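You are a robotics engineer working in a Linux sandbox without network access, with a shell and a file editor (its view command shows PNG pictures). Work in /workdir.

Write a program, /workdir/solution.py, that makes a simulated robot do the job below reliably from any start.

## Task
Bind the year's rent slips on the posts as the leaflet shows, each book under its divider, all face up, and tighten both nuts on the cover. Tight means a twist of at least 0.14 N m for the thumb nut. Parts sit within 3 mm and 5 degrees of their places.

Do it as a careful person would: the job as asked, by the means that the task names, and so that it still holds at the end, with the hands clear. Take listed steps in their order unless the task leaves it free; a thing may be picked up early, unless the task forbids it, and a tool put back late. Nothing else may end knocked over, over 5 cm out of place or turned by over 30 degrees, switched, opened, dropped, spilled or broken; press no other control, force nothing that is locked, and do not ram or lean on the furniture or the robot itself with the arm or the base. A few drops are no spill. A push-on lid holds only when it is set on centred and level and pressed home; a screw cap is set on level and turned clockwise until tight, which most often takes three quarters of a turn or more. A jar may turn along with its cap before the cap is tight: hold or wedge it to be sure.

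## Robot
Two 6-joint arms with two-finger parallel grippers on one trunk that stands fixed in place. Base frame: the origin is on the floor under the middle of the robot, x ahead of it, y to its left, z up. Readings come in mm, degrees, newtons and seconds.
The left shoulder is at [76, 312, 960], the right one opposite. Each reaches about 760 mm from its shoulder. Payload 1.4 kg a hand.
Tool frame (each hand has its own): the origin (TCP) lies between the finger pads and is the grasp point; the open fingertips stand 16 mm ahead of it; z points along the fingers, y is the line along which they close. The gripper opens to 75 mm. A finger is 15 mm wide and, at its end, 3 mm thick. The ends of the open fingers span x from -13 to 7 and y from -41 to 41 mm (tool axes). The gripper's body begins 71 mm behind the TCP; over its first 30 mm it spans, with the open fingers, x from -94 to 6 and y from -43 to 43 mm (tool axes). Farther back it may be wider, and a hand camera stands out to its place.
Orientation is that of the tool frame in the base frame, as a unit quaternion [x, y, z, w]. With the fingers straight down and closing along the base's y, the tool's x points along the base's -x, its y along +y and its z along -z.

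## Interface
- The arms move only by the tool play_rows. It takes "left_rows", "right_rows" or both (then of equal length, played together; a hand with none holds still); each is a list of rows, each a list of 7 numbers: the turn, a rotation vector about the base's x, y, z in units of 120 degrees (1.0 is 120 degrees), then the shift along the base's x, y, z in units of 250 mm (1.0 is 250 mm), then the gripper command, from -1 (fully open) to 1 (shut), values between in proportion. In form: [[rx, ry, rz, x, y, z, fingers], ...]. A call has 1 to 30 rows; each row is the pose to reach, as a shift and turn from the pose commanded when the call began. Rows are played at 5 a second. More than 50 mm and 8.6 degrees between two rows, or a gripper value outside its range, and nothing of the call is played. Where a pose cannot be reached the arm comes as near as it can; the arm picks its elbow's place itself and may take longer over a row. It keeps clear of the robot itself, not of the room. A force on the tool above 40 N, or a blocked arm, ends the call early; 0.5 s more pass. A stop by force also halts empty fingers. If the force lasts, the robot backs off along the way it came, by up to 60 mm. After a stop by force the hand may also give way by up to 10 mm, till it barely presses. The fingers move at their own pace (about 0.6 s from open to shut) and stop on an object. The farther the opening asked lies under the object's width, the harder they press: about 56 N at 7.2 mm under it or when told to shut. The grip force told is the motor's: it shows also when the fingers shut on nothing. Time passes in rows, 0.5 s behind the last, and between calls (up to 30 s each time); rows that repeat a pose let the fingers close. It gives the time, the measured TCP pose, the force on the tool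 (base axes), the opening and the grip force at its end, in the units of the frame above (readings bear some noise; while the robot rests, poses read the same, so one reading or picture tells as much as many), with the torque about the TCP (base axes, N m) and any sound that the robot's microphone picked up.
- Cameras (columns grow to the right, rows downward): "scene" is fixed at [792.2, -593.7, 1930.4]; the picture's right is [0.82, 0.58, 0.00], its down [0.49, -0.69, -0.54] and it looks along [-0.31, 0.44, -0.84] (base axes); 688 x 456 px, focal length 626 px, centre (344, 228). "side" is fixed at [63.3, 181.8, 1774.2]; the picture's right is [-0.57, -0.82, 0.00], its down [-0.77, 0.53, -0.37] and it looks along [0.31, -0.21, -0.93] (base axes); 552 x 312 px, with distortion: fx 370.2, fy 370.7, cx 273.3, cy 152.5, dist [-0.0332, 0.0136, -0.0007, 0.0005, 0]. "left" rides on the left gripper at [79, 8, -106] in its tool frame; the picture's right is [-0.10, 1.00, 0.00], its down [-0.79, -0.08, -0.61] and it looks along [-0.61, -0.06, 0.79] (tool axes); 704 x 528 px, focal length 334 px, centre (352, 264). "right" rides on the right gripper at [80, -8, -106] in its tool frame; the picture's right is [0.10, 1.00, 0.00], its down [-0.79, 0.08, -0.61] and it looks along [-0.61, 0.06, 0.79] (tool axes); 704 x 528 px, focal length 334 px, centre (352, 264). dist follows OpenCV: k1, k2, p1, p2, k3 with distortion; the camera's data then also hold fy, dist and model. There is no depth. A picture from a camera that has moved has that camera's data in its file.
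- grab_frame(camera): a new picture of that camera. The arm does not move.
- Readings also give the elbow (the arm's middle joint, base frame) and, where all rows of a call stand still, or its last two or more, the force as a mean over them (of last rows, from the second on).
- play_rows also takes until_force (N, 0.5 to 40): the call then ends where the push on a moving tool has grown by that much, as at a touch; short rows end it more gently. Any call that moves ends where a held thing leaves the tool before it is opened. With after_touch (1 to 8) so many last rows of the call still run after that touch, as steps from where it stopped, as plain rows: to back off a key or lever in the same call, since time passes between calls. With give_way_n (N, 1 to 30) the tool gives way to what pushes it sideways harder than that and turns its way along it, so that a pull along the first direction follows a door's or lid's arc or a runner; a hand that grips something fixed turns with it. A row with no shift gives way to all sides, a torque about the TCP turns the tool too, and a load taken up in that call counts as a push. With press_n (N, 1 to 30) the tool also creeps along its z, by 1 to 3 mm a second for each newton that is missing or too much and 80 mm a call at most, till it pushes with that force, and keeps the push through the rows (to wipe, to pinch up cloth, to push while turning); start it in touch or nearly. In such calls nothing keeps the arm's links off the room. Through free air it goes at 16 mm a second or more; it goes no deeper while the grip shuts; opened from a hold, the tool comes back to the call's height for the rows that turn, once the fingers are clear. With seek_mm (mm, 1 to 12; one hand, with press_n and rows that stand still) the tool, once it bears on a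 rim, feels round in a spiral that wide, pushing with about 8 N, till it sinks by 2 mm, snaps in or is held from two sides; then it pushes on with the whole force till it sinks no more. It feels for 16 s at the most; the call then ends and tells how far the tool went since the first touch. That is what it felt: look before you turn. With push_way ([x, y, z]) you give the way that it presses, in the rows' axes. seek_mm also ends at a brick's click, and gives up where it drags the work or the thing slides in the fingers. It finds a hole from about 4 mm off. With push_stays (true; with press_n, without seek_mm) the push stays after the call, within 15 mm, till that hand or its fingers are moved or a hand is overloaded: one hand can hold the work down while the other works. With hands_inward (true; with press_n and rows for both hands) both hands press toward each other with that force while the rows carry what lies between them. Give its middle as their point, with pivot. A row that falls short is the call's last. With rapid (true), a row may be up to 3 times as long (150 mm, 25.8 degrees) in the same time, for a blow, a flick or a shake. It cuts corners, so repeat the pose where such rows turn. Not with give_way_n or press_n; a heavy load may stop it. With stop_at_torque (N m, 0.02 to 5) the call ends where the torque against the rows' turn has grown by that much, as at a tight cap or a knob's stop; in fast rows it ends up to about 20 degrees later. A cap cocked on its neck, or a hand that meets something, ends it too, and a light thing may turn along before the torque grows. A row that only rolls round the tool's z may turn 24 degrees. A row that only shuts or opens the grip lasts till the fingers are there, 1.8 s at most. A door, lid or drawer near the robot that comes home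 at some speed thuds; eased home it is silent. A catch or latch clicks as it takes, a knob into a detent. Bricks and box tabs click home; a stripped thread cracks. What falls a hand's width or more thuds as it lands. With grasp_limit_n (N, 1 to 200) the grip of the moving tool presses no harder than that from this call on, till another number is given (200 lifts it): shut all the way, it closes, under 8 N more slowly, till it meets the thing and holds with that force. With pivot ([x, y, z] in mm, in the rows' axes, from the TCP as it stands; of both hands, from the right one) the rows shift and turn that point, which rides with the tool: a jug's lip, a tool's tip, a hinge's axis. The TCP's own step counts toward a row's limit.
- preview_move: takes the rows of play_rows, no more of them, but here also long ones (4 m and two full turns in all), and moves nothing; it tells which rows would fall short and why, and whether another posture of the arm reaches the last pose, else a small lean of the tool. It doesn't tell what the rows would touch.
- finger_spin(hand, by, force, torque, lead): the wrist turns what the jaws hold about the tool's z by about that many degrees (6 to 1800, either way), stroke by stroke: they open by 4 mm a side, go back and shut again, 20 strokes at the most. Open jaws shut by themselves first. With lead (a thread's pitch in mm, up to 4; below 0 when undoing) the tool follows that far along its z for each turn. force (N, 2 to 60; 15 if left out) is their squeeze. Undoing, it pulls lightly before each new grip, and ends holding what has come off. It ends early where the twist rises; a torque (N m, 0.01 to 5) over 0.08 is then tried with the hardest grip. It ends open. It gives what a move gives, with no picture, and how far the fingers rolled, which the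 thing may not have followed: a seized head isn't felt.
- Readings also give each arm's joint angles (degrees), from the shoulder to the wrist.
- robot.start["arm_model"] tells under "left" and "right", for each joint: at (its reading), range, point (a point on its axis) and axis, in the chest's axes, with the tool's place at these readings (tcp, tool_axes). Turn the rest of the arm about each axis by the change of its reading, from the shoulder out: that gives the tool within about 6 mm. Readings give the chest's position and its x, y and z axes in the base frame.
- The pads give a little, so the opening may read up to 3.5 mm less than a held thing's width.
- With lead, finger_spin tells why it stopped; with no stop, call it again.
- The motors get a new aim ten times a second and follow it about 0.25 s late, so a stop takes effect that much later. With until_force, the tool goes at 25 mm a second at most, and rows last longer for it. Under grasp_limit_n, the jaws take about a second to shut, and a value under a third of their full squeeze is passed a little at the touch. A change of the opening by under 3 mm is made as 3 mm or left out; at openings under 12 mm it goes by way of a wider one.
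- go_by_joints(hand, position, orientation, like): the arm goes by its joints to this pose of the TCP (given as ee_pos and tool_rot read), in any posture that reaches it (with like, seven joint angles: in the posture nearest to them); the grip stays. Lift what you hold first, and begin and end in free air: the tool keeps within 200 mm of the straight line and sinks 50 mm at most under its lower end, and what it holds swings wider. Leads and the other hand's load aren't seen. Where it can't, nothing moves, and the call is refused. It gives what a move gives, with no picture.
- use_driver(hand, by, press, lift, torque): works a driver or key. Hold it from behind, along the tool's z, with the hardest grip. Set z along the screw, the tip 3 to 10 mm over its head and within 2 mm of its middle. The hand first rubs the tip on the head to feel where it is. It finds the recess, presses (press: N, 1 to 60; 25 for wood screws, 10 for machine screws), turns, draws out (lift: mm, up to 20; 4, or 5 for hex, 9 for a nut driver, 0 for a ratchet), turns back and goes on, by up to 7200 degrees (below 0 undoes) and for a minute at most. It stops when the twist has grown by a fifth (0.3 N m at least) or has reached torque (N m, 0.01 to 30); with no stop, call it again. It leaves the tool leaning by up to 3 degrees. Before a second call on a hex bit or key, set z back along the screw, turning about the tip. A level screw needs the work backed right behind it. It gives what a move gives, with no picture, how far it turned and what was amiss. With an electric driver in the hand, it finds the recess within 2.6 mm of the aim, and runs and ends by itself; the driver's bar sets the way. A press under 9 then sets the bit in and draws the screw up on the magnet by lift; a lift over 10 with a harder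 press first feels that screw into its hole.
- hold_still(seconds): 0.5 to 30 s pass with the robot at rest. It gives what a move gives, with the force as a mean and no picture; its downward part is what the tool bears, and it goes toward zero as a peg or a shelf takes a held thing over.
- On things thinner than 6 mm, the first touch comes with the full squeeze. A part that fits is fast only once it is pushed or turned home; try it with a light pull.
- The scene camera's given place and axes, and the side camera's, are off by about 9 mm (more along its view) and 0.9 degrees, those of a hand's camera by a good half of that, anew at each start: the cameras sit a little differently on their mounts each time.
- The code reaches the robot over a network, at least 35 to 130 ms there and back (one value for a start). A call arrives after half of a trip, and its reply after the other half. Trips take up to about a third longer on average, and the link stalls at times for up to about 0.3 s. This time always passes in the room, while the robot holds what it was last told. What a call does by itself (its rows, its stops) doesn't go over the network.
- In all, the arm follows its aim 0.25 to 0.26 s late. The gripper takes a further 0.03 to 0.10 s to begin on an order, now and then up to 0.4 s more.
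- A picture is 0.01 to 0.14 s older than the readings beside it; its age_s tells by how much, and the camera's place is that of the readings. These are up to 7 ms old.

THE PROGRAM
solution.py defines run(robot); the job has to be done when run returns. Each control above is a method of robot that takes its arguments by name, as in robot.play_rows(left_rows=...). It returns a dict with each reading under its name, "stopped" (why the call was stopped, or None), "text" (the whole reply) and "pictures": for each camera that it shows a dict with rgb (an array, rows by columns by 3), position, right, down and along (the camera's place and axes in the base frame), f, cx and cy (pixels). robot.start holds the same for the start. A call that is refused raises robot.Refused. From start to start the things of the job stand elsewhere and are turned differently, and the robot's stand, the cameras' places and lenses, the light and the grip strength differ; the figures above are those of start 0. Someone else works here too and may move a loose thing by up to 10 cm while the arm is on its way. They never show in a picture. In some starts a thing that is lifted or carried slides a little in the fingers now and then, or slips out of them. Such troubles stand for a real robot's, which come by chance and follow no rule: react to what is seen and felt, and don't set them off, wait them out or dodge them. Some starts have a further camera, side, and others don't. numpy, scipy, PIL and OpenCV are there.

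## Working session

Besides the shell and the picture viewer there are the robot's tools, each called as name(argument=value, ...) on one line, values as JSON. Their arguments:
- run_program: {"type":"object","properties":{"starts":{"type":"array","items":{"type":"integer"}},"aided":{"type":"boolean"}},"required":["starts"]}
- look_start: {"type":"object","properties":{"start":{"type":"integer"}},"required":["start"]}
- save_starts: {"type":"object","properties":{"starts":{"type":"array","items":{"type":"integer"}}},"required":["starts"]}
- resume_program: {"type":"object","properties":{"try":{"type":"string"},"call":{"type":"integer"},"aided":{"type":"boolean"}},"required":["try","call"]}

Start 0 reads:
time: 0.0
left_ee_pos: [249.4, 479.7, 958.6]
left_tool_rot: [-0.003, 1.0, 0.007, 0.0]
left_wrist_force: [-0.1, 0.5, -0.4]
left_torque: [0.01, 0.01, -0.02]
left_finger_gap: 75.1
left_gripper_force: 0.1
left_joint angles: [-37.3, 4.7, 0.0, 104.5, 70.3, 90.6, -36.9]
left_elbow: [92.7, 324.9, 1223.1]
right_ee_pos: [273.0, -444.1, 982.1]
right_tool_rot: [0.0, 1.0, -0.006, -0.006]
right_wrist_force: [0.4, 0.5, -0.8]
right_torque: [0.0, 0.03, -0.03]
right_finger_gap: 75.1
right_gripper_force: 0.1
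right_joint angles: [-28.7, 5.1, 0.0, 98.9, 76.3, 91.0, -28.7]
right_elbow: [98.0, -320.9, 1222.9]
chest position: [-0.0, 0.1, 959.9]
chest axes: [[1.0, -0.0004, 0.0], [0.0004, 1.0, 0.0], [0.0, 0.0, 1.0]]
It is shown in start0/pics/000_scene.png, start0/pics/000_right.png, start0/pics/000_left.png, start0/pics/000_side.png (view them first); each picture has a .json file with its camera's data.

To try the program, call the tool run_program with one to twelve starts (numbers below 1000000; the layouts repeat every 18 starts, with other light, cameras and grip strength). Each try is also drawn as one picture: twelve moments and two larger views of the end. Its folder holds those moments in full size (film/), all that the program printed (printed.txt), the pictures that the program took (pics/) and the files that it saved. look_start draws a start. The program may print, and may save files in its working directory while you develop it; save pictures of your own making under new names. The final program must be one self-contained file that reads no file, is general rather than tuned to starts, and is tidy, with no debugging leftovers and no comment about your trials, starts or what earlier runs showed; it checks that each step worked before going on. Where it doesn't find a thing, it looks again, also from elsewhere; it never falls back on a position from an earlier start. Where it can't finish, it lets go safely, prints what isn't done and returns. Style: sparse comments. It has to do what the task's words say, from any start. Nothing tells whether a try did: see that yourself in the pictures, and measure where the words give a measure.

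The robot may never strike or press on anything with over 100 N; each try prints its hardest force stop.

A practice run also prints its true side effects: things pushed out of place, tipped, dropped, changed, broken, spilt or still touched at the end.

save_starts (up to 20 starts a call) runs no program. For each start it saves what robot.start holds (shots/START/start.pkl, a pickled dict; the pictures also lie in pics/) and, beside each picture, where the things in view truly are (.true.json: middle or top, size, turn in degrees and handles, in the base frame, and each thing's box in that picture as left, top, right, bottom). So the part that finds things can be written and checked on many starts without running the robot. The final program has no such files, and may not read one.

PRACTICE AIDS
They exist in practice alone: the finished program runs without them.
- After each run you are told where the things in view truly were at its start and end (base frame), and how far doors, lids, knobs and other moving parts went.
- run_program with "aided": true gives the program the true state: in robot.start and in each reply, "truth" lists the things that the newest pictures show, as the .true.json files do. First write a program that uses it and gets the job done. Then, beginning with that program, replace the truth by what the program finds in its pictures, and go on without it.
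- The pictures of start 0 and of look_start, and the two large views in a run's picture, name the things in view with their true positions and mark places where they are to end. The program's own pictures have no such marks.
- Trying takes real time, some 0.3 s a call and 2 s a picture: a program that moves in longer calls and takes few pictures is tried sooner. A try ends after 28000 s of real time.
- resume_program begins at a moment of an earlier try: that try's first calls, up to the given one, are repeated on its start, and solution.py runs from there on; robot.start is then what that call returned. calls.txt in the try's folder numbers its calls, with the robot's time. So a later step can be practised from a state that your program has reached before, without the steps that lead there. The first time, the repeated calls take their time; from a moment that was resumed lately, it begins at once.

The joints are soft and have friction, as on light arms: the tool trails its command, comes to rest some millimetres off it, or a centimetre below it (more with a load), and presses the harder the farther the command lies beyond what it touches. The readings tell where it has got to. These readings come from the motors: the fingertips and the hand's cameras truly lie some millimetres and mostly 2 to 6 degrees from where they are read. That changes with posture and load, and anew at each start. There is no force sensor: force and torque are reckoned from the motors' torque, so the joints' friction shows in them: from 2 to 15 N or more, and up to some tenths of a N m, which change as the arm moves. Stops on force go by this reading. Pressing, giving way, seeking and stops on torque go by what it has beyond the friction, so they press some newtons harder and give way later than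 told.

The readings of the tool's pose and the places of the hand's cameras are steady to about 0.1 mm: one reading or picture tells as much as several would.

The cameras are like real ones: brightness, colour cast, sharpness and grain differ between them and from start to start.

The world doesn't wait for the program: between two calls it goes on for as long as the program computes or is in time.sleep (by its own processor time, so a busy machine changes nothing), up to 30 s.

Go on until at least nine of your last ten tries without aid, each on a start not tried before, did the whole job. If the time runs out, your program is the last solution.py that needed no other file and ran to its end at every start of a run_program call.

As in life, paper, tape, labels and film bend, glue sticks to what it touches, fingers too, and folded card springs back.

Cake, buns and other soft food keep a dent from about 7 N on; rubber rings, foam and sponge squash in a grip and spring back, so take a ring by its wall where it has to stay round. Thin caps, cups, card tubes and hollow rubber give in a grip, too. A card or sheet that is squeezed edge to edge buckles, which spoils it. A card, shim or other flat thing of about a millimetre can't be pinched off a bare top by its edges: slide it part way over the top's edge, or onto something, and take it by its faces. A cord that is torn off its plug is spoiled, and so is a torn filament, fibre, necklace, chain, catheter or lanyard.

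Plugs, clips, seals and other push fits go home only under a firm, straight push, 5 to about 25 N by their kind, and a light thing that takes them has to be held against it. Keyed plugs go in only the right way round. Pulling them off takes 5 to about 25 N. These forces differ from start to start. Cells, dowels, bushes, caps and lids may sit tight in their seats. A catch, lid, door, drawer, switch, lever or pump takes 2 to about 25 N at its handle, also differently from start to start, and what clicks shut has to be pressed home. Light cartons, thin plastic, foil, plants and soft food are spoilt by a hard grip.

```bash
cd /workdir; ls -laR . | head -60; cat start0/pics/*.json | head -150; nproc; free -g
```

```text
.:
total 16
drwxr-xr-x  4 agent agent 4096 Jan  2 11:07 .
drwxr-xr-x 22 root  root  4096 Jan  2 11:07 ..
drwxr-xr-x  2 agent agent 4096 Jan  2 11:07 pics
drwxr-xr-x  3 agent agent 4096 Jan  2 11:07 start0

./pics:
total 8
drwxr-xr-x 2 agent agent 4096 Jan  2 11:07 .
drwxr-xr-x 4 agent agent 4096 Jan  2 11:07 ..

./start0:
total 12
drwxr-xr-x 3 agent agent 4096 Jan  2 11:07 .
drwxr-xr-x 4 agent agent 4096 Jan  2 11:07 ..
drwxr-xr-x 2 agent agent 4096 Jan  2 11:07 pics

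./start0/pics:
total 1760
drwxr-xr-x 2 agent agent   4096 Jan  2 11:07 .
drwxr-xr-x 3 agent agent   4096 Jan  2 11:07 ..
-rw-r--r-- 1 agent agent    196 Jan  1  1970 000_left.json
-rw-r--r-- 1 agent agent 494323 Jan  1  1970 000_left.png
-rw-r--r-- 1 agent agent    197 Jan  1  1970 000_right.json
-rw-r--r-- 1 agent agent 466912 Jan  1  1970 000_right.png
-rw-r--r-- 1 agent agent    195 Jan  1  1970 000_scene.json
-rw-r--r-- 1 agent agent 522539 Jan  1  1970 000_scene.png
-rw-r--r-- 1 agent agent    275 Jan  1  1970 000_side.json
-rw-r--r-- 1 agent agent 289960 Jan  1  1970 000_side.png
{"position": [169.3, 485.2, 1065.3], "right": [0.0912, 0.9957, 0.0121], "down": [0.7873, -0.0796, 0.6115], "along": [0.6099, -0.0462, -0.7911], "f": 334.0, "cx": 352.0, "cy": 264.0, "age_s": 0.02}{"position": [193.6, -449.9, 1089.4], "right": [-0.0975, 0.9951, -0.013], "down": [0.7942, 0.0857, 0.6016], "along": [0.5998, 0.0484, -0.7987], "f": 334.0, "cx": 352.0, "cy": 264.0, "age_s": 0.024}{"position": [792.2, -593.7, 1930.4], "right": [0.8161, 0.5779, 0.0], "down": [0.4853, -0.6853, -0.543], "along": [-0.3138, 0.4432, -0.8397], "f": 626.4, "cx": 344.0, "cy": 228.0, "age_s": 0.051}{"position": [63.3, 181.8, 1774.2], "right": [-0.5658, -0.8245, 0.0], "down": [-0.7652, 0.5251, -0.3724], "along": [0.3071, -0.2107, -0.9281], "f": 370.2, "cx": 273.3, "cy": 152.5, "fy": 370.7, "dist": [-0.0332, 0.0136, -0.0007, 0.0005, 0], "model": "radial", "age_s": 0.025}2
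               total        used        free      shared  buff/cache   available
Mem:               3           0           3           0           0           3
Swap:              0           0           0
```

View /workdir/start0/pics/000_scene.png

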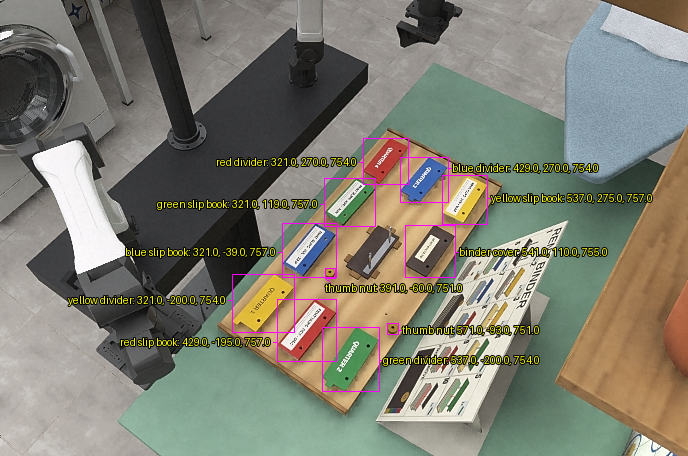

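View /workdir/start0/pics/000_right.png

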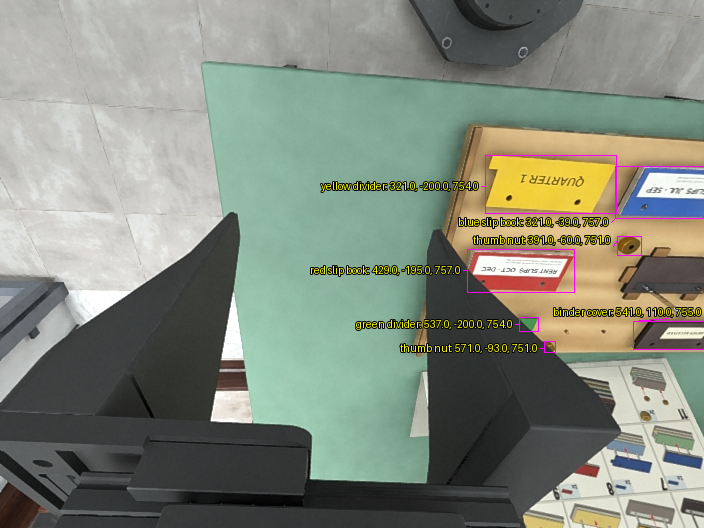

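View /workdir/start0/pics/000_left.png

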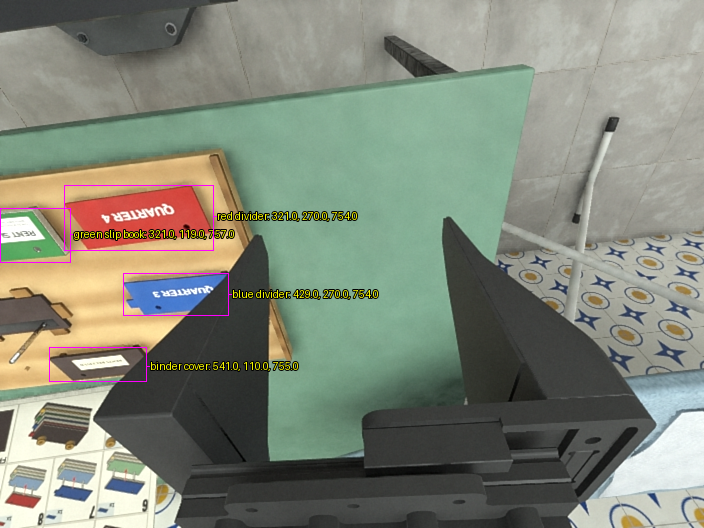

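View /workdir/start0/pics/000_side.png

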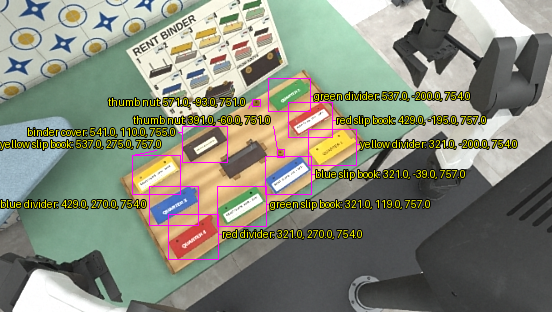

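save_starts(starts=[0,1,2,3,4,5,6,7,8,9,10,11,12,13,14,15,16,17])

```text
shots/0: start.pkl, pics/000_scene.true.json, pics/000_right.true.json, pics/000_left.true.json, pics/000_side.true.json
shots/1: start.pkl, pics/000_scene.true.json, pics/000_right.true.json, pics/000_left.true.json, pics/000_side.true.json
shots/2: start.pkl, pics/000_scene.true.json, pics/000_right.true.json, pics/000_left.true.json, pics/000_side.true.json
shots/3: start.pkl, pics/000_scene.true.json, pics/000_right.true.json, pics/000_left.true.json, pics/000_side.true.json
shots/4: start.pkl, pics/000_scene.true.json, pics/000_right.true.json, pics/000_left.true.json, pics/000_side.true.json
shots/5: start.pkl, pics/000_scene.true.json, pics/000_right.true.json, pics/000_left.true.json, pics/000_side.true.json
shots/6: start.pkl, pics/000_scene.true.json, pics/000_right.true.json, pics/000_left.true.json, pics/000_side.true.json
shots/7: start.pkl, pics/000_scene.true.json, pics/000_right.true.json, pics/000_left.true.json, pics/000_side.true.json
shots/8: start.pkl, pics/000_scene.true.json, pics/000_right.true.json, pics/000_left.true.json, pics/000_side.true.json
shots/9: start.pkl, pics/000_scene.true.json, pics/000_right.true.json, pics/000_left.true.json, pics/000_side.true.json
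shots/10: start.pkl, pics/000_scene.true.json, pics/000_right.true.json, pics/000_left.true.json, pics/000_side.true.json
shots/11: start.pkl, pics/000_scene.true.json, pics/000_right.true.json, pics/000_left.true.json, pics/000_side.true.json
shots/12: start.pkl, pics/000_scene.true.json, pics/000_right.true.json, pics/000_left.true.json, pics/000_side.true.json
shots/13: start.pkl, pics/000_scene.true.json, pics/000_right.true.json, pics/000_left.true.json, pics/000_side.true.json
shots/14: start.pkl, pics/000_scene.true.json, pics/000_right.true.json, pics/000_left.true.json, pics/000_side.true.json
shots/15: start.pkl, pics/000_scene.true.json, pics/000_right.true.json, pics/000_left.true.json, pics/000_side.true.json
shots/16: start.pkl, pics/000_scene.true.json, pics/000_right.true.json, pics/000_left.true.json, pics/000_side.true.json
shots/17: start.pkl, pics/000_scene.true.json, pics/000_right.true.json, pics/000_left.true.json, pics/000_side.true.json
```

```bash
cd /workdir; ls -R shots/0 shots/1; python3 -c "
import json,pickle
print(json.dumps(json.load(open('shots/0/pics/000_scene.true.json'))))
s=pickle.load(open('shots/0/start.pkl','rb'))
for k,v in s.items():
    if k=='pictures':
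        for c,p in v.items(): print(c,{a:(b if a!='rgb' else b.shape) for a,b in p.items()})
    else: print(k,v)
"; python3 -V; pip list 2>/dev/null
```

```text
shots/0:
pics
start.pkl

shots/0/pics:
000_left.json
000_left.png
000_left.true.json
000_right.json
000_right.png
000_right.true.json
000_scene.json
000_scene.png
000_scene.true.json
000_side.json
000_side.png
000_side.true.json

shots/1:
pics
start.pkl

shots/1/pics:
000_left.json
000_left.png
000_left.true.json
000_right.json
000_right.png
000_right.true.json
000_scene.json
000_scene.png
000_scene.true.json
000_side.json
000_side.png
000_side.true.json
{"time_s": 0.0, "things": [{"name": "yellow slip book", "centre": [537.0, 275.0, 757.0], "size": [126.0, 54.0, 8.0], "yaw": -88.0, "tilt": 0, "foot_top_z": [753.0, 761.0], "box": [442, 175, 487, 224]}, {"name": "yellow divider", "centre": [321.0, -200.0, 754.0], "size": [136.0, 54.0, 3.0], "yaw": -91.0, "tilt": 0, "foot_top_z": [753.0, 756.0], "box": [232, 274, 294, 332]}, {"name": "green slip book", "centre": [321.0, 119.0, 757.0], "size": [126.0, 54.0, 8.0], "yaw": -92.0, "tilt": 0, "foot_top_z": [753.0, 761.0], "box": [324, 178, 375, 226]}, {"name": "green divider", "centre": [537.0, -200.0, 754.0], "size": [136.0, 54.0, 3.0], "yaw": -88.0, "tilt": 0, "foot_top_z": [753.0, 756.0], "box": [322, 327, 379, 391]}, {"name": "blue slip book", "centre": [321.0, -39.0, 757.0], "size": [126.0, 54.0, 8.0], "yaw": -89.0, "tilt": 0, "foot_top_z": [753.0, 761.0], "box": [282, 223, 336, 277]}, {"name": "blue divider", "centre": [429.0, 270.0, 754.0], "size": [136.0, 54.0, 3.0], "yaw": -92.0, "tilt": 0, "foot_top_z": [753.0, 756.0], "box": [400, 157, 448, 202]}, {"name": "red slip book", "centre": [429.0, -195.0, 757.0], "size": [126.0, 54.0, 8.0], "yaw": -91.0, "tilt": 0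, "foot_top_z": [753.0, 761.0], "box": [277, 299, 336, 361]}, {"name": "red divider", "centre": [321.0, 270.0, 754.0], "size": [136.0, 54.0, 3.0], "yaw": -89.0, "tilt": 0, "foot_top_z": [753.0, 756.0], "box": [363, 138, 408, 184]}, {"name": "binder cover", "centre": [541.0, 110.0, 755.0], "size": [126.0, 54.0, 5.0], "yaw": -90.0, "tilt": 0, "foot_top_z": [753.0, 758.0], "box": [405, 225, 455, 277]}, {"name": "thumb nut", "centre": [571.0, -93.0, 751.0], "size": [22.0, 22.0, 12.0], "yaw": -5.0, "tilt": 0, "foot_top_z": [745.0, 757.0], "box": [387, 323, 398, 334]}, {"name": "thumb nut", "centre": [391.0, -60.0, 751.0], "size": [22.0, 22.0, 12.0], "yaw": 53.0, "tilt": 0, "foot_top_z": [745.0, 757.0], "box": [325, 268, 335, 278]}]}
stopped None
text time: 0.0
left_ee_pos: [249.4, 479.7, 958.6]
left_tool_rot: [-0.003, 1.0, 0.007, 0.0]
left_wrist_force: [-0.1, 0.5, -0.4]
left_torque: [0.01, 0.01, -0.02]
left_finger_gap: 75.1
left_gripper_force: 0.1
left_joint angles: [-37.3, 4.7, 0.0, 104.5, 70.3, 90.6, -36.9]
left_elbow: [92.7, 324.9, 1223.1]
right_ee_pos: [273.0, -444.1, 982.1]
right_tool_rot: [0.0, 1.0, -0.006, -0.006]
right_wrist_force: [0.4, 0.5, -0.8]
right_torque: [0.0, 0.03, -0.03]
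right_finger_gap: 75.1
right_gripper_force: 0.1
right_joint angles: [-28.7, 5.1, 0.0, 98.9, 76.3, 91.0, -28.7]
right_elbow: [98.0, -320.9, 1222.9]
chest position: [-0.0, 0.1, 959.9]
chest axes: [[1.0, -0.0004, 0.0], [0.0004, 1.0, 0.0], [0.0, 0.0, 1.0]]
time 0.0
left_ee_pos [249.4, 479.7, 958.6]
left_tool_rot [-0.003, 1.0, 0.007, 0.0]
left_wrist_force [-0.1, 0.5, -0.4]
left_torque [0.01, 0.01, -0.02]
left_finger_gap 75.1
left_gripper_force 0.1
left_joint angles [-37.3, 4.7, 0.0, 104.5, 70.3, 90.6, -36.9]
left_elbow [92.7, 324.9, 1223.1]
right_ee_pos [273.0, -444.1, 982.1]
right_tool_rot [0.0, 1.0, -0.006, -0.006]
right_wrist_force [0.4, 0.5, -0.8]
right_torque [0.0, 0.03, -0.03]
right_finger_gap 75.1
right_gripper_force 0.1
right_joint angles [-28.7, 5.1, 0.0, 98.9, 76.3, 91.0, -28.7]
right_elbow [98.0, -320.9, 1222.9]
chest position [-0.0, 0.1, 959.9]
chest axes [[1.0, -0.0004, 0.0], [0.0004, 1.0, 0.0], [0.0, 0.0, 1.0]]
scene {'position': array([ 792.2, -593.7, 1930.4]), 'right': array([0.8161, 0.5779, 0.    ]), 'down': array([ 0.4853, -0.6853, -0.543 ]), 'along': array([-0.3138,  0.4432, -0.8397]), 'f': 626.4, 'cx': 344.0, 'cy': 228.0, 'age_s': 0.051, 'rgb': (456, 688, 3)}
right {'position': array([ 193.6, -449.9, 1089.4]), 'right': array([-0.0975,  0.9951, -0.013 ]), 'down': array([0.7942, 0.0857, 0.6016]), 'along': array([ 0.5998,  0.0484, -0.7987]), 'f': 334.0, 'cx': 352.0, 'cy': 264.0, 'age_s': 0.024, 'rgb': (528, 704, 3)}
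left {'position': array([ 169.3,  485.2, 1065.3]), 'right': array([0.0912, 0.9957, 0.0121]), 'down': array([ 0.7873, -0.0796,  0.6115]), 'along': array([ 0.6099, -0.0462, -0.7911]), 'f': 334.0, 'cx': 352.0, 'cy': 264.0, 'age_s': 0.02, 'rgb': (528, 704, 3)}
side {'position': array([  63.3,  181.8, 1774.2]), 'right': array([-0.5658, -0.8245,  0.    ]), 'down': array([-0.7652,  0.5251, -0.3724]), 'along': array([ 0.3071, -0.2107, -0.9281]), 'f': 370.2, 'cx': 273.3, 'cy': 152.5, 'fy': 370.7, 'dist': array([-0.0332,  0.0136, -0.0007,  0.0005,  0.    ]), 'model': 'radial', 'age_s': 0.025, 'rgb': (312, 552, 3)}
arm_model {'left': {'at': [-37.33, 4.71, 0.0, 104.54, 70.3, 90.63, -36.95], 'range': [[-148.0, 173.0], [-88.0, 118.0], [0.0, 0.0], [2.0, 175.0], [-88.0, 88.0], [2.0, 178.0], [-118.0, 118.0]], 'point': [[60.0, 300.0, -40.9], [75.9, 312.1, 0.0], [75.9, 312.1, 0.0], [93.1, 325.3, 263.1], [292.8, 477.5, 239.0], [324.7, 501.9, 165.3], [293.2, 478.4, 129.7]], 'axis': [[0.0, 0.0, -1.0], [-0.6065, 0.7951, 0.0], [0.0, 0.0, 0.0], [-0.6065, 0.7951, 0.0], [-0.6065, 0.7951, 0.0], [0.7951, 0.6064, 0.008], [0.0003, -0.0136, 0.9999]], 'slides': [False, False, False, False, False, False, False], 'tcp': [249.2, 479.9, -1.3], 'tool_axes': [[-1.0, -0.0068, 0.0002], [-0.0067, 0.9999, 0.0136], [-0.0003, 0.0136, -0.9999]]}, 'right': {'at': [-28.71, 5.11, 0.0, 98.89, 76.28, 90.99, -28.74], 'range': [[-148.0, 173.0], [-88.0, 118.0], [0.0, 0.0], [2.0, 175.0], [-88.0, 88.0], [2.0, 178.0], [-118.0, 118.0]], 'point': [[60.0, -300.0, -40.9], [77.6, -309.6, 0.0], [77.6, -309.6, 0.0], [98.2, -320.9, 263.0], [319.4, -442.0, 261.9], [353.7, -460.9, 187.7], [318.6, -442.3, 152.6]], 'axis': [[0.0, 0.0, 1.0], [0.4803, 0.8771, 0.0], [0.0, 0.0, 0.0], [0.4803, 0.8771, 0.0], [0.4803, 0.8771, 0.0], [-0.8771, 0.4803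, 0.0048], [-0.0125, -0.0128, -0.9998]], 'slides': [False, False, False, False, False, False, False], 'tcp': [273.0, -444.0, 22.2], 'tool_axes': [[-0.9999, -0.0005, 0.0125], [-0.0007, 0.9999, -0.0127], [-0.0125, -0.0128, -0.9998]]}}
Python 3.13.15
```

```bash
cd /workdir; python3 -c "
import json,pickle
for i in range(18):
    t=json.load(open(f'shots/{i}/pics/000_scene.true.json'))
    s=pickle.load(open(f'shots/{i}/start.pkl','rb'))
    print('---',i, s['left_ee_pos'],s['right_ee_pos'],s['chest position'],[k for k in ('scene','side') if k in s], s['scene']['position'], s['scene']['f'], s['scene']['rgb'].shape, s['left']['f'], s['left']['rgb'].shape)
    for o in t['things']: print('   ',o['name'],o['centre'],o['size'],o['yaw'],o['foot_top_z'])
" | head -230; python3 -c "
import cv2,numpy,scipy,PIL;print(cv2.__version__,numpy.__version__,scipy.__version__,PIL.__version__)"; python3 -c "import matplotlib" ; python3 -c "import mujoco"
```

```text
4.12.0 2.3.5 1.16.1 12.3.0Traceback (most recent call last):
  File "<string>", line 6, in <module>
    print('---',i, s['left_ee_pos'],s['right_ee_pos'],s['chest position'],[k for k in ('scene','side') if k in s], s['scene']['position'], s['scene']['f'], s['scene']['rgb'].shape, s['left']['f'], s['left']['rgb'].shape)
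                                                                                                                   ~^^^^^^^^^
KeyError: 'scene'
Traceback (most recent call last):
  File "<string>", line 1, in <module>
    import matplotlib
ModuleNotFoundError: No module named 'matplotlib'
```

```bash
cd /workdir; python3 -c "
import cv2,numpy as np
for j in range(3):
    ims=[cv2.resize(cv2.imread(f'shots/{i}/pics/000_scene.png'),(688,456)) for i in range(6*j,6*j+6)]
    cv2.imwrite(f'pics/m{j}.png',np.vstack([np.hstack(ims[0:2]),np.hstack(ims[2:4]),np.hstack(ims[4:6])]))
"
```

```text
(no output)
```

```bash
cd /workdir; python3 -c "
import json,pickle
for i in range(18):
    t=json.load(open(f'shots/{i}/pics/000_scene.true.json'))
    s=pickle.load(open(f'shots/{i}/start.pkl','rb'))
    p=s['pictures']
    print('---',i, s['left_ee_pos'],s['right_ee_pos'],s['chest position'],[k for k in ('scene','side') if k in p], p['scene']['position'], p['scene']['f'], p['scene']['rgb'].shape, p['left']['f'], p['left']['rgb'].shape)
    print('   ','; '.join(f\"{o['name'].replace('slip ','').replace('divider','div')} {[int(c) for c in o['centre']]} {int(o['yaw'])}\" for o in t['things']))
    print('   ',set(tuple(o['size']) for o in t['things']))
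" | head -230
```

```text
--- 0 [249.4, 479.7, 958.6] [273.0, -444.1, 982.1] [-0.0, 0.1, 959.9] ['scene', 'side'] [ 792.2 -593.7 1930.4] 626.4 (456, 688, 3) 334.0 (528, 704, 3)
    yellow book [537, 275, 757] -88; yellow div [321, -200, 754] -91; green book [321, 119, 757] -92; green div [537, -200, 754] -88; blue book [321, -39, 757] -89; blue div [429, 270, 754] -92; red book [429, -195, 757] -91; red div [321, 270, 754] -89; binder cover [541, 110, 755] -90; thumb nut [571, -93, 751] -5; thumb nut [391, -60, 751] 53
    {(136.0, 54.0, 3.0), (126.0, 54.0, 8.0), (22.0, 22.0, 12.0), (126.0, 54.0, 5.0)}
--- 1 [298.1, 150.4, 1012.5] [272.8, -452.5, 958.8] [0.1, -0.1, 960.1] ['scene', 'side'] [ 313.2  640.2 1495.4] 536.6 (456, 688, 3) 334.0 (528, 704, 3)
    yellow book [637, 275, 757] -88; yellow div [421, -200, 754] -91; green book [421, 119, 757] -92; green div [637, -200, 754] -88; blue book [421, -39, 757] -89; blue div [529, 270, 754] -92; red book [529, -195, 757] -91; red div [421, 270, 754] -89; binder cover [641, 110, 755] -90; thumb nut [593, -102, 751] -32; thumb nut [508, -100, 751] -92; post binder [537, 40, 777] -90; binder work board [529, 40, 741] -90
    {(130.0, 58.0, 65.0), (136.0, 54.0, 3.0), (660.0, 320.0, 23.0), (126.0, 54.0, 5.0), (126.0, 54.0, 8.0), (22.0, 22.0, 12.0)}
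--- 2 [338.0, 202.8, 960.8] [274.9, -446.1, 959.1] [-0.0, 0.2, 960.0] ['scene', 'side'] [ 771.7  571.6 1444.2] 501.4 (456, 688, 3) 334.0 (528, 704, 3)
    yellow book [537, 275, 757] -88; yellow div [321, -200, 754] -91; green book [321, 119, 757] -92; green div [537, -200, 754] -88; blue book [321, -39, 757] -89; blue div [429, 270, 754] -92; red book [429, -195, 757] -91; red div [321, 270, 754] -89; binder cover [541, 110, 755] -90; thumb nut [432, -101, 751] 49; thumb nut [496, -76, 751] 69; post binder [437, 40, 777] -90; binder work board [429, 40, 741] -90
    {(130.0, 58.0, 65.0), (136.0, 54.0, 3.0), (660.0, 320.0, 23.0), (126.0, 54.0, 5.0), (126.0, 54.0, 8.0), (22.0, 22.0, 12.0)}
--- 3 [295.4, 412.1, 958.0] [220.3, -505.3, 1004.2] [-0.1, -0.0, 960.2] ['scene', 'side'] [ 832.9  579.6 1465.8] 602.7 (456, 688, 3) 334.0 (528, 704, 3)
    yellow book [587, 125, 757] -88; yellow div [371, -350, 754] -91; green book [371, -31, 757] -92; green div [587, -350, 754] -88; blue book [371, -189, 757] -89; blue div [479, 120, 754] -92; red book [479, -345, 757] -91; red div [371, 120, 754] -89; binder cover [591, -40, 755] -90; thumb nut [597, -194, 751] -115; thumb nut [555, -229, 751] -77
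    {(136.0, 54.0, 3.0), (126.0, 54.0, 8.0), (22.0, 22.0, 12.0), (126.0, 54.0, 5.0)}
--- 4 [267.1, 457.3, 959.0] [258.0, -467.3, 959.0] [0.2, -0.0, 959.8] ['scene', 'side'] [ 201.8 -528.8 1657.7] 580.5 (456, 688, 3) 334.0 (528, 704, 3)
    yellow book [587, 225, 757] -88; yellow div [371, -250, 754] -91; green book [371, 69, 757] -92; green div [587, -250, 754] -88; blue book [371, -89, 757] -89; blue div [479, 220, 754] -92; red book [479, -245, 757] -91; red div [371, 220, 754] -89; binder cover [591, 60, 755] -90; thumb nut [429, -57, 751] 164; thumb nut [505, -111, 751] -2
    {(136.0, 54.0, 3.0), (126.0, 54.0, 8.0), (22.0, 22.0, 12.0), (126.0, 54.0, 5.0)}
--- 5 [320.8, 90.5, 961.6] [318.4, -233.6, 960.7] [-0.0, 0.0, 960.1] ['scene', 'side'] [ 843.6 -498.5 1448.8] 569.4 (456, 688, 3) 334.0 (528, 704, 3)
    yellow book [537, 175, 757] -88; yellow div [321, -300, 754] -91; green book [321, 19, 757] -92; green div [537, -300, 754] -88; blue book [321, -139, 757] -89; blue div [429, 170, 754] -92; red book [429, -295, 757] -91; red div [321, 170, 754] -89; binder cover [541, 10, 755] -90; thumb nut [242, -62, 736] -90; thumb nut [455, -156, 751] -86; post binder [437, -60, 777] -90; binder work board [429, -60, 741] -90
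    {(130.0, 58.0, 65.0), (136.0, 54.0, 3.0), (660.0, 320.0, 23.0), (126.0, 54.0, 5.0), (126.0, 54.0, 8.0), (22.0, 22.0, 12.0)}
--- 6 [267.0, 53.6, 961.9] [300.9, -144.2, 1004.1] [0.2, -0.1, 959.9] ['scene', 'side'] [ 807.3 -348.2 1600.7] 557.1 (456, 688, 3) 334.0 (528, 704, 3)
    yellow book [537, 175, 757] -88; yellow div [321, -300, 754] -91; green book [321, 19, 757] -92; green div [537, -300, 754] -88; blue book [321, -139, 757] -89; blue div [429, 170, 754] -92; red book [429, -295, 757] -91; red div [321, 170, 754] -89; binder cover [541, 10, 755] -90; thumb nut [377, -112, 751] -21; thumb nut [560, -121, 751] -173; post binder [437, -60, 777] -90; binder work board [429, -60, 741] -90
    {(130.0, 58.0, 65.0), (136.0, 54.0, 3.0), (660.0, 320.0, 23.0), (126.0, 54.0, 5.0), (126.0, 54.0, 8.0), (22.0, 22.0, 12.0)}
--- 7 [298.2, 403.6, 983.4] [331.9, -212.5, 960.5] [-0.1, 0.2, 960.1] ['scene', 'side'] [ 808.4  511.  1516.4] 580.5 (456, 688, 3) 334.0 (528, 704, 3)
    yellow book [537, 125, 757] -88; yellow div [321, -350, 754] -91; green book [321, -31, 757] -92; green div [537, -350, 754] -88; blue book [321, -189, 757] -89; blue div [429, 120, 754] -92; red book [429, -345, 757] -91; red div [321, 120, 754] -89; binder cover [541, -40, 755] -90; thumb nut [382, -225, 751] -38; thumb nut [444, -223, 751] 17; post binder [437, -110, 777] -90; binder work board [429, -110, 741] -90
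    {(130.0, 58.0, 65.0), (136.0, 54.0, 3.0), (660.0, 320.0, 23.0), (126.0, 54.0, 5.0), (126.0, 54.0, 8.0), (22.0, 22.0, 12.0)}
--- 8 [283.5, 430.7, 957.8] [335.7, -254.8, 960.5] [-0.1, 0.1, 960.0] ['scene', 'side'] [ 745.1  569.6 1548.6] 562.8 (456, 688, 3) 334.0 (528, 704, 3)
    yellow book [587, 175, 757] -88; yellow div [371, -300, 754] -91; green book [371, 19, 757] -92; green div [587, -300, 754] -88; blue book [371, -139, 757] -89; blue div [479, 170, 754] -92; red book [479, -295, 757] -91; red div [371, 170, 754] -89; binder cover [591, 10, 755] -90; thumb nut [309, 20, 739] -29; thumb nut [435, -193, 751] -53; post binder [487, -60, 777] -90; binder work board [479, -60, 741] -90
    {(130.0, 58.0, 65.0), (136.0, 54.0, 3.0), (660.0, 320.0, 23.0), (126.0, 54.0, 5.0), (126.0, 54.0, 8.0), (22.0, 22.0, 12.0)}
--- 9 [273.7, 16.9, 962.5] [309.3, -243.6, 960.5] [0.0, 0.1, 960.0] ['scene', 'side'] [ 810.8 -738.2 1364.8] 555.4 (456, 688, 3) 334.0 (528, 704, 3)
    yellow book [537, 75, 757] -88; yellow div [321, -400, 754] -91; green book [321, -81, 757] -92; green div [537, -400, 754] -88; blue book [321, -239, 757] -89; blue div [429, 70, 754] -92; red book [429, -395, 757] -91; red div [321, 70, 754] -89; binder cover [541, -90, 755] -90; thumb nut [409, -263, 751] -2; thumb nut [557, -183, 751] 118; post binder [437, -160, 777] -90; binder work board [429, -160, 741] -90
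    {(130.0, 58.0, 65.0), (136.0, 54.0, 3.0), (660.0, 320.0, 23.0), (126.0, 54.0, 5.0), (126.0, 54.0, 8.0), (22.0, 22.0, 12.0)}
--- 10 [302.0, 141.4, 960.6] [258.1, -467.6, 1017.3] [0.1, 0.2, 959.9] ['scene', 'side'] [ 556.7 -779.1 1474.6] 607.6 (456, 688, 3) 334.0 (528, 704, 3)
    yellow book [587, 225, 757] -88; yellow div [371, -250, 754] -91; green book [371, 69, 757] -92; green div [587, -250, 754] -88; blue book [371, -89, 757] -89; blue div [479, 220, 754] -92; red book [479, -245, 757] -91; red div [371, 220, 754] -89; binder cover [591, 60, 755] -90; thumb nut [496, -141, 751] -160; thumb nut [589, -100, 751] 28; post binder [487, -10, 777] -90; binder work board [479, -10, 741] -90
    {(130.0, 58.0, 65.0), (136.0, 54.0, 3.0), (660.0, 320.0, 23.0), (126.0, 54.0, 5.0), (126.0, 54.0, 8.0), (22.0, 22.0, 12.0)}
--- 11 [295.4, 404.4, 959.3] [302.5, -253.6, 960.9] [0.1, 0.2, 959.9] ['scene', 'side'] [ 581.6  696.3 1446.9] 626.1 (456, 688, 3) 334.0 (528, 704, 3)
    yellow book [537, 125, 757] -88; yellow div [321, -350, 754] -91; green book [321, -31, 757] -92; green div [537, -350, 754] -88; blue book [321, -189, 757] -89; blue div [429, 120, 754] -92; red book [429, -345, 757] -91; red div [321, 120, 754] -89; binder cover [541, -40, 755] -90; thumb nut [552, -211, 751] 161; thumb nut [458, -227, 751] 135; post binder [437, -110, 777] -90; binder work board [429, -110, 741] -90
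    {(130.0, 58.0, 65.0), (136.0, 54.0, 3.0), (660.0, 320.0, 23.0), (126.0, 54.0, 5.0), (126.0, 54.0, 8.0), (22.0, 22.0, 12.0)}
--- 12 [306.2, 385.7, 958.8] [286.9, -269.7, 1028.1] [0.1, -0.1, 960.0] ['scene', 'side'] [ 126.9 -802.9 1391.6] 546.7 (456, 688, 3) 334.0 (528, 704, 3)
    yellow book [537, 75, 757] -88; yellow div [321, -400, 754] -91; green book [321, -81, 757] -92; green div [537, -400, 754] -88; blue book [321, -239, 757] -89; blue div [429, 70, 754] -92; red book [429, -395, 757] -91; red div [321, 70, 754] -89; binder cover [541, -90, 755] -90; thumb nut [573, -194, 751] 173; thumb nut [381, -181, 751] -153; post binder [437, -160, 777] -90; binder work board [429, -160, 741] -90
    {(130.0, 58.0, 65.0), (136.0, 54.0, 3.0), (660.0, 320.0, 23.0), (126.0, 54.0, 5.0), (126.0, 54.0, 8.0), (22.0, 22.0, 12.0)}
--- 13 [292.5, 160.6, 1004.3] [276.3, -446.9, 959.0] [0.0, 0.0, 959.9] ['scene', 'side'] [ 174.7  569.8 1554.8] 580.0 (456, 688, 3) 334.0 (528, 704, 3)
    yellow book [537, 275, 757] -88; yellow div [321, -200, 754] -91; green book [321, 119, 757] -92; green div [537, -200, 754] -88; blue book [321, -39, 757] -89; blue div [429, 270, 754] -92; red book [429, -195, 757] -91; red div [321, 270, 754] -89; binder cover [541, 110, 755] -90; thumb nut [494, -53, 751] -94; thumb nut [562, -44, 751] 178; post binder [437, 40, 777] -90; binder work board [429, 40, 741] -90
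    {(130.0, 58.0, 65.0), (136.0, 54.0, 3.0), (660.0, 320.0, 23.0), (126.0, 54.0, 5.0), (126.0, 54.0, 8.0), (22.0, 22.0, 12.0)}
--- 14 [250.7, 477.4, 994.5] [265.1, -66.1, 960.4] [0.1, -0.1, 960.1] ['scene', 'side'] [ 790.1  655.4 1480.6] 555.4 (456, 688, 3) 334.0 (528, 704, 3)
    yellow book [587, 275, 757] -88; yellow div [371, -200, 754] -91; green book [371, 119, 757] -92; green div [587, -200, 754] -88; blue book [371, -39, 757] -89; blue div [479, 270, 754] -92; red book [479, -195, 757] -91; red div [371, 270, 754] -89; binder cover [591, 110, 755] -90; thumb nut [628, 8, 751] -46; thumb nut [547, -63, 751] -107; post binder [487, 40, 777] -90; binder work board [479, 40, 741] -90
    {(130.0, 58.0, 65.0), (136.0, 54.0, 3.0), (660.0, 320.0, 23.0), (126.0, 54.0, 5.0), (126.0, 54.0, 8.0), (22.0, 22.0, 12.0)}
--- 15 [307.3, 381.7, 959.0] [280.6, -307.1, 1013.4] [-0.0, 0.0, 960.0] ['scene', 'side'] [ 351.7 -821.1 1412.4] 513.8 (456, 688, 3) 334.0 (528, 704, 3)
    yellow book [537, 75, 757] -88; yellow div [321, -400, 754] -91; green book [321, -81, 757] -92; green div [537, -400, 754] -88; blue book [321, -239, 757] -89; blue div [429, 70, 754] -92; red book [429, -395, 757] -91; red div [321, 70, 754] -89; binder cover [541, -90, 755] -90; thumb nut [535, -302, 751] -49; thumb nut [443, -266, 751] -19; post binder [437, -160, 777] -90; binder work board [429, -160, 741] -90
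    {(130.0, 58.0, 65.0), (136.0, 54.0, 3.0), (660.0, 320.0, 23.0), (126.0, 54.0, 5.0), (126.0, 54.0, 8.0), (22.0, 22.0, 12.0)}
--- 16 [286.5, 430.4, 1017.8] [336.6, -205.5, 960.4] [-0.1, -0.0, 960.0] ['scene', 'side'] [ 799.9 -472.2 1521.3] 554.4 (456, 688, 3) 334.0 (528, 704, 3)
    yellow book [537, 175, 757] -88; yellow div [321, -300, 754] -91; green book [321, 19, 757] -92; green div [537, -300, 754] -88; blue book [321, -139, 757] -89; blue div [429, 170, 754] -92; red book [429, -295, 757] -91; red div [321, 170, 754] -89; binder cover [541, 10, 755] -90; thumb nut [403, -197, 751] 51; thumb nut [492, -188, 751] -144; post binder [437, -60, 777] -90; binder work board [429, -60, 741] -90
    {(130.0, 58.0, 65.0), (136.0, 54.0, 3.0), (660.0, 320.0, 23.0), (126.0, 54.0, 5.0), (126.0, 54.0, 8.0), (22.0, 22.0, 12.0)}
--- 17 [298.4, 148.8, 1005.6] [274.1, -447.9, 959.7] [-0.0, -0.2, 960.0] ['scene', 'side'] [ 828.8  299.  1614.5] 512.0 (456, 688, 3) 334.0 (528, 704, 3)
    yellow book [537, 275, 757] -88; yellow div [321, -200, 754] -91; green book [321, 119, 757] -92; green div [537, -200, 754] -88; blue book [321, -39, 757] -89; blue div [429, 270, 754] -92; red book [429, -195, 757] -91; red div [321, 270, 754] -89; binder cover [541, 110, 755] -90; thumb nut [259, -97, 740] -154; thumb nut [541, -97, 751] -56; post binder [437, 40, 777] -90; binder work board [429, 40, 741] -90
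    {(130.0, 58.0, 65.0), (136.0, 54.0, 3.0), (660.0, 320.0, 23.0), (126.0, 54.0, 5.0), (126.0, 54.0, 8.0), (22.0, 22.0, 12.0)}
```

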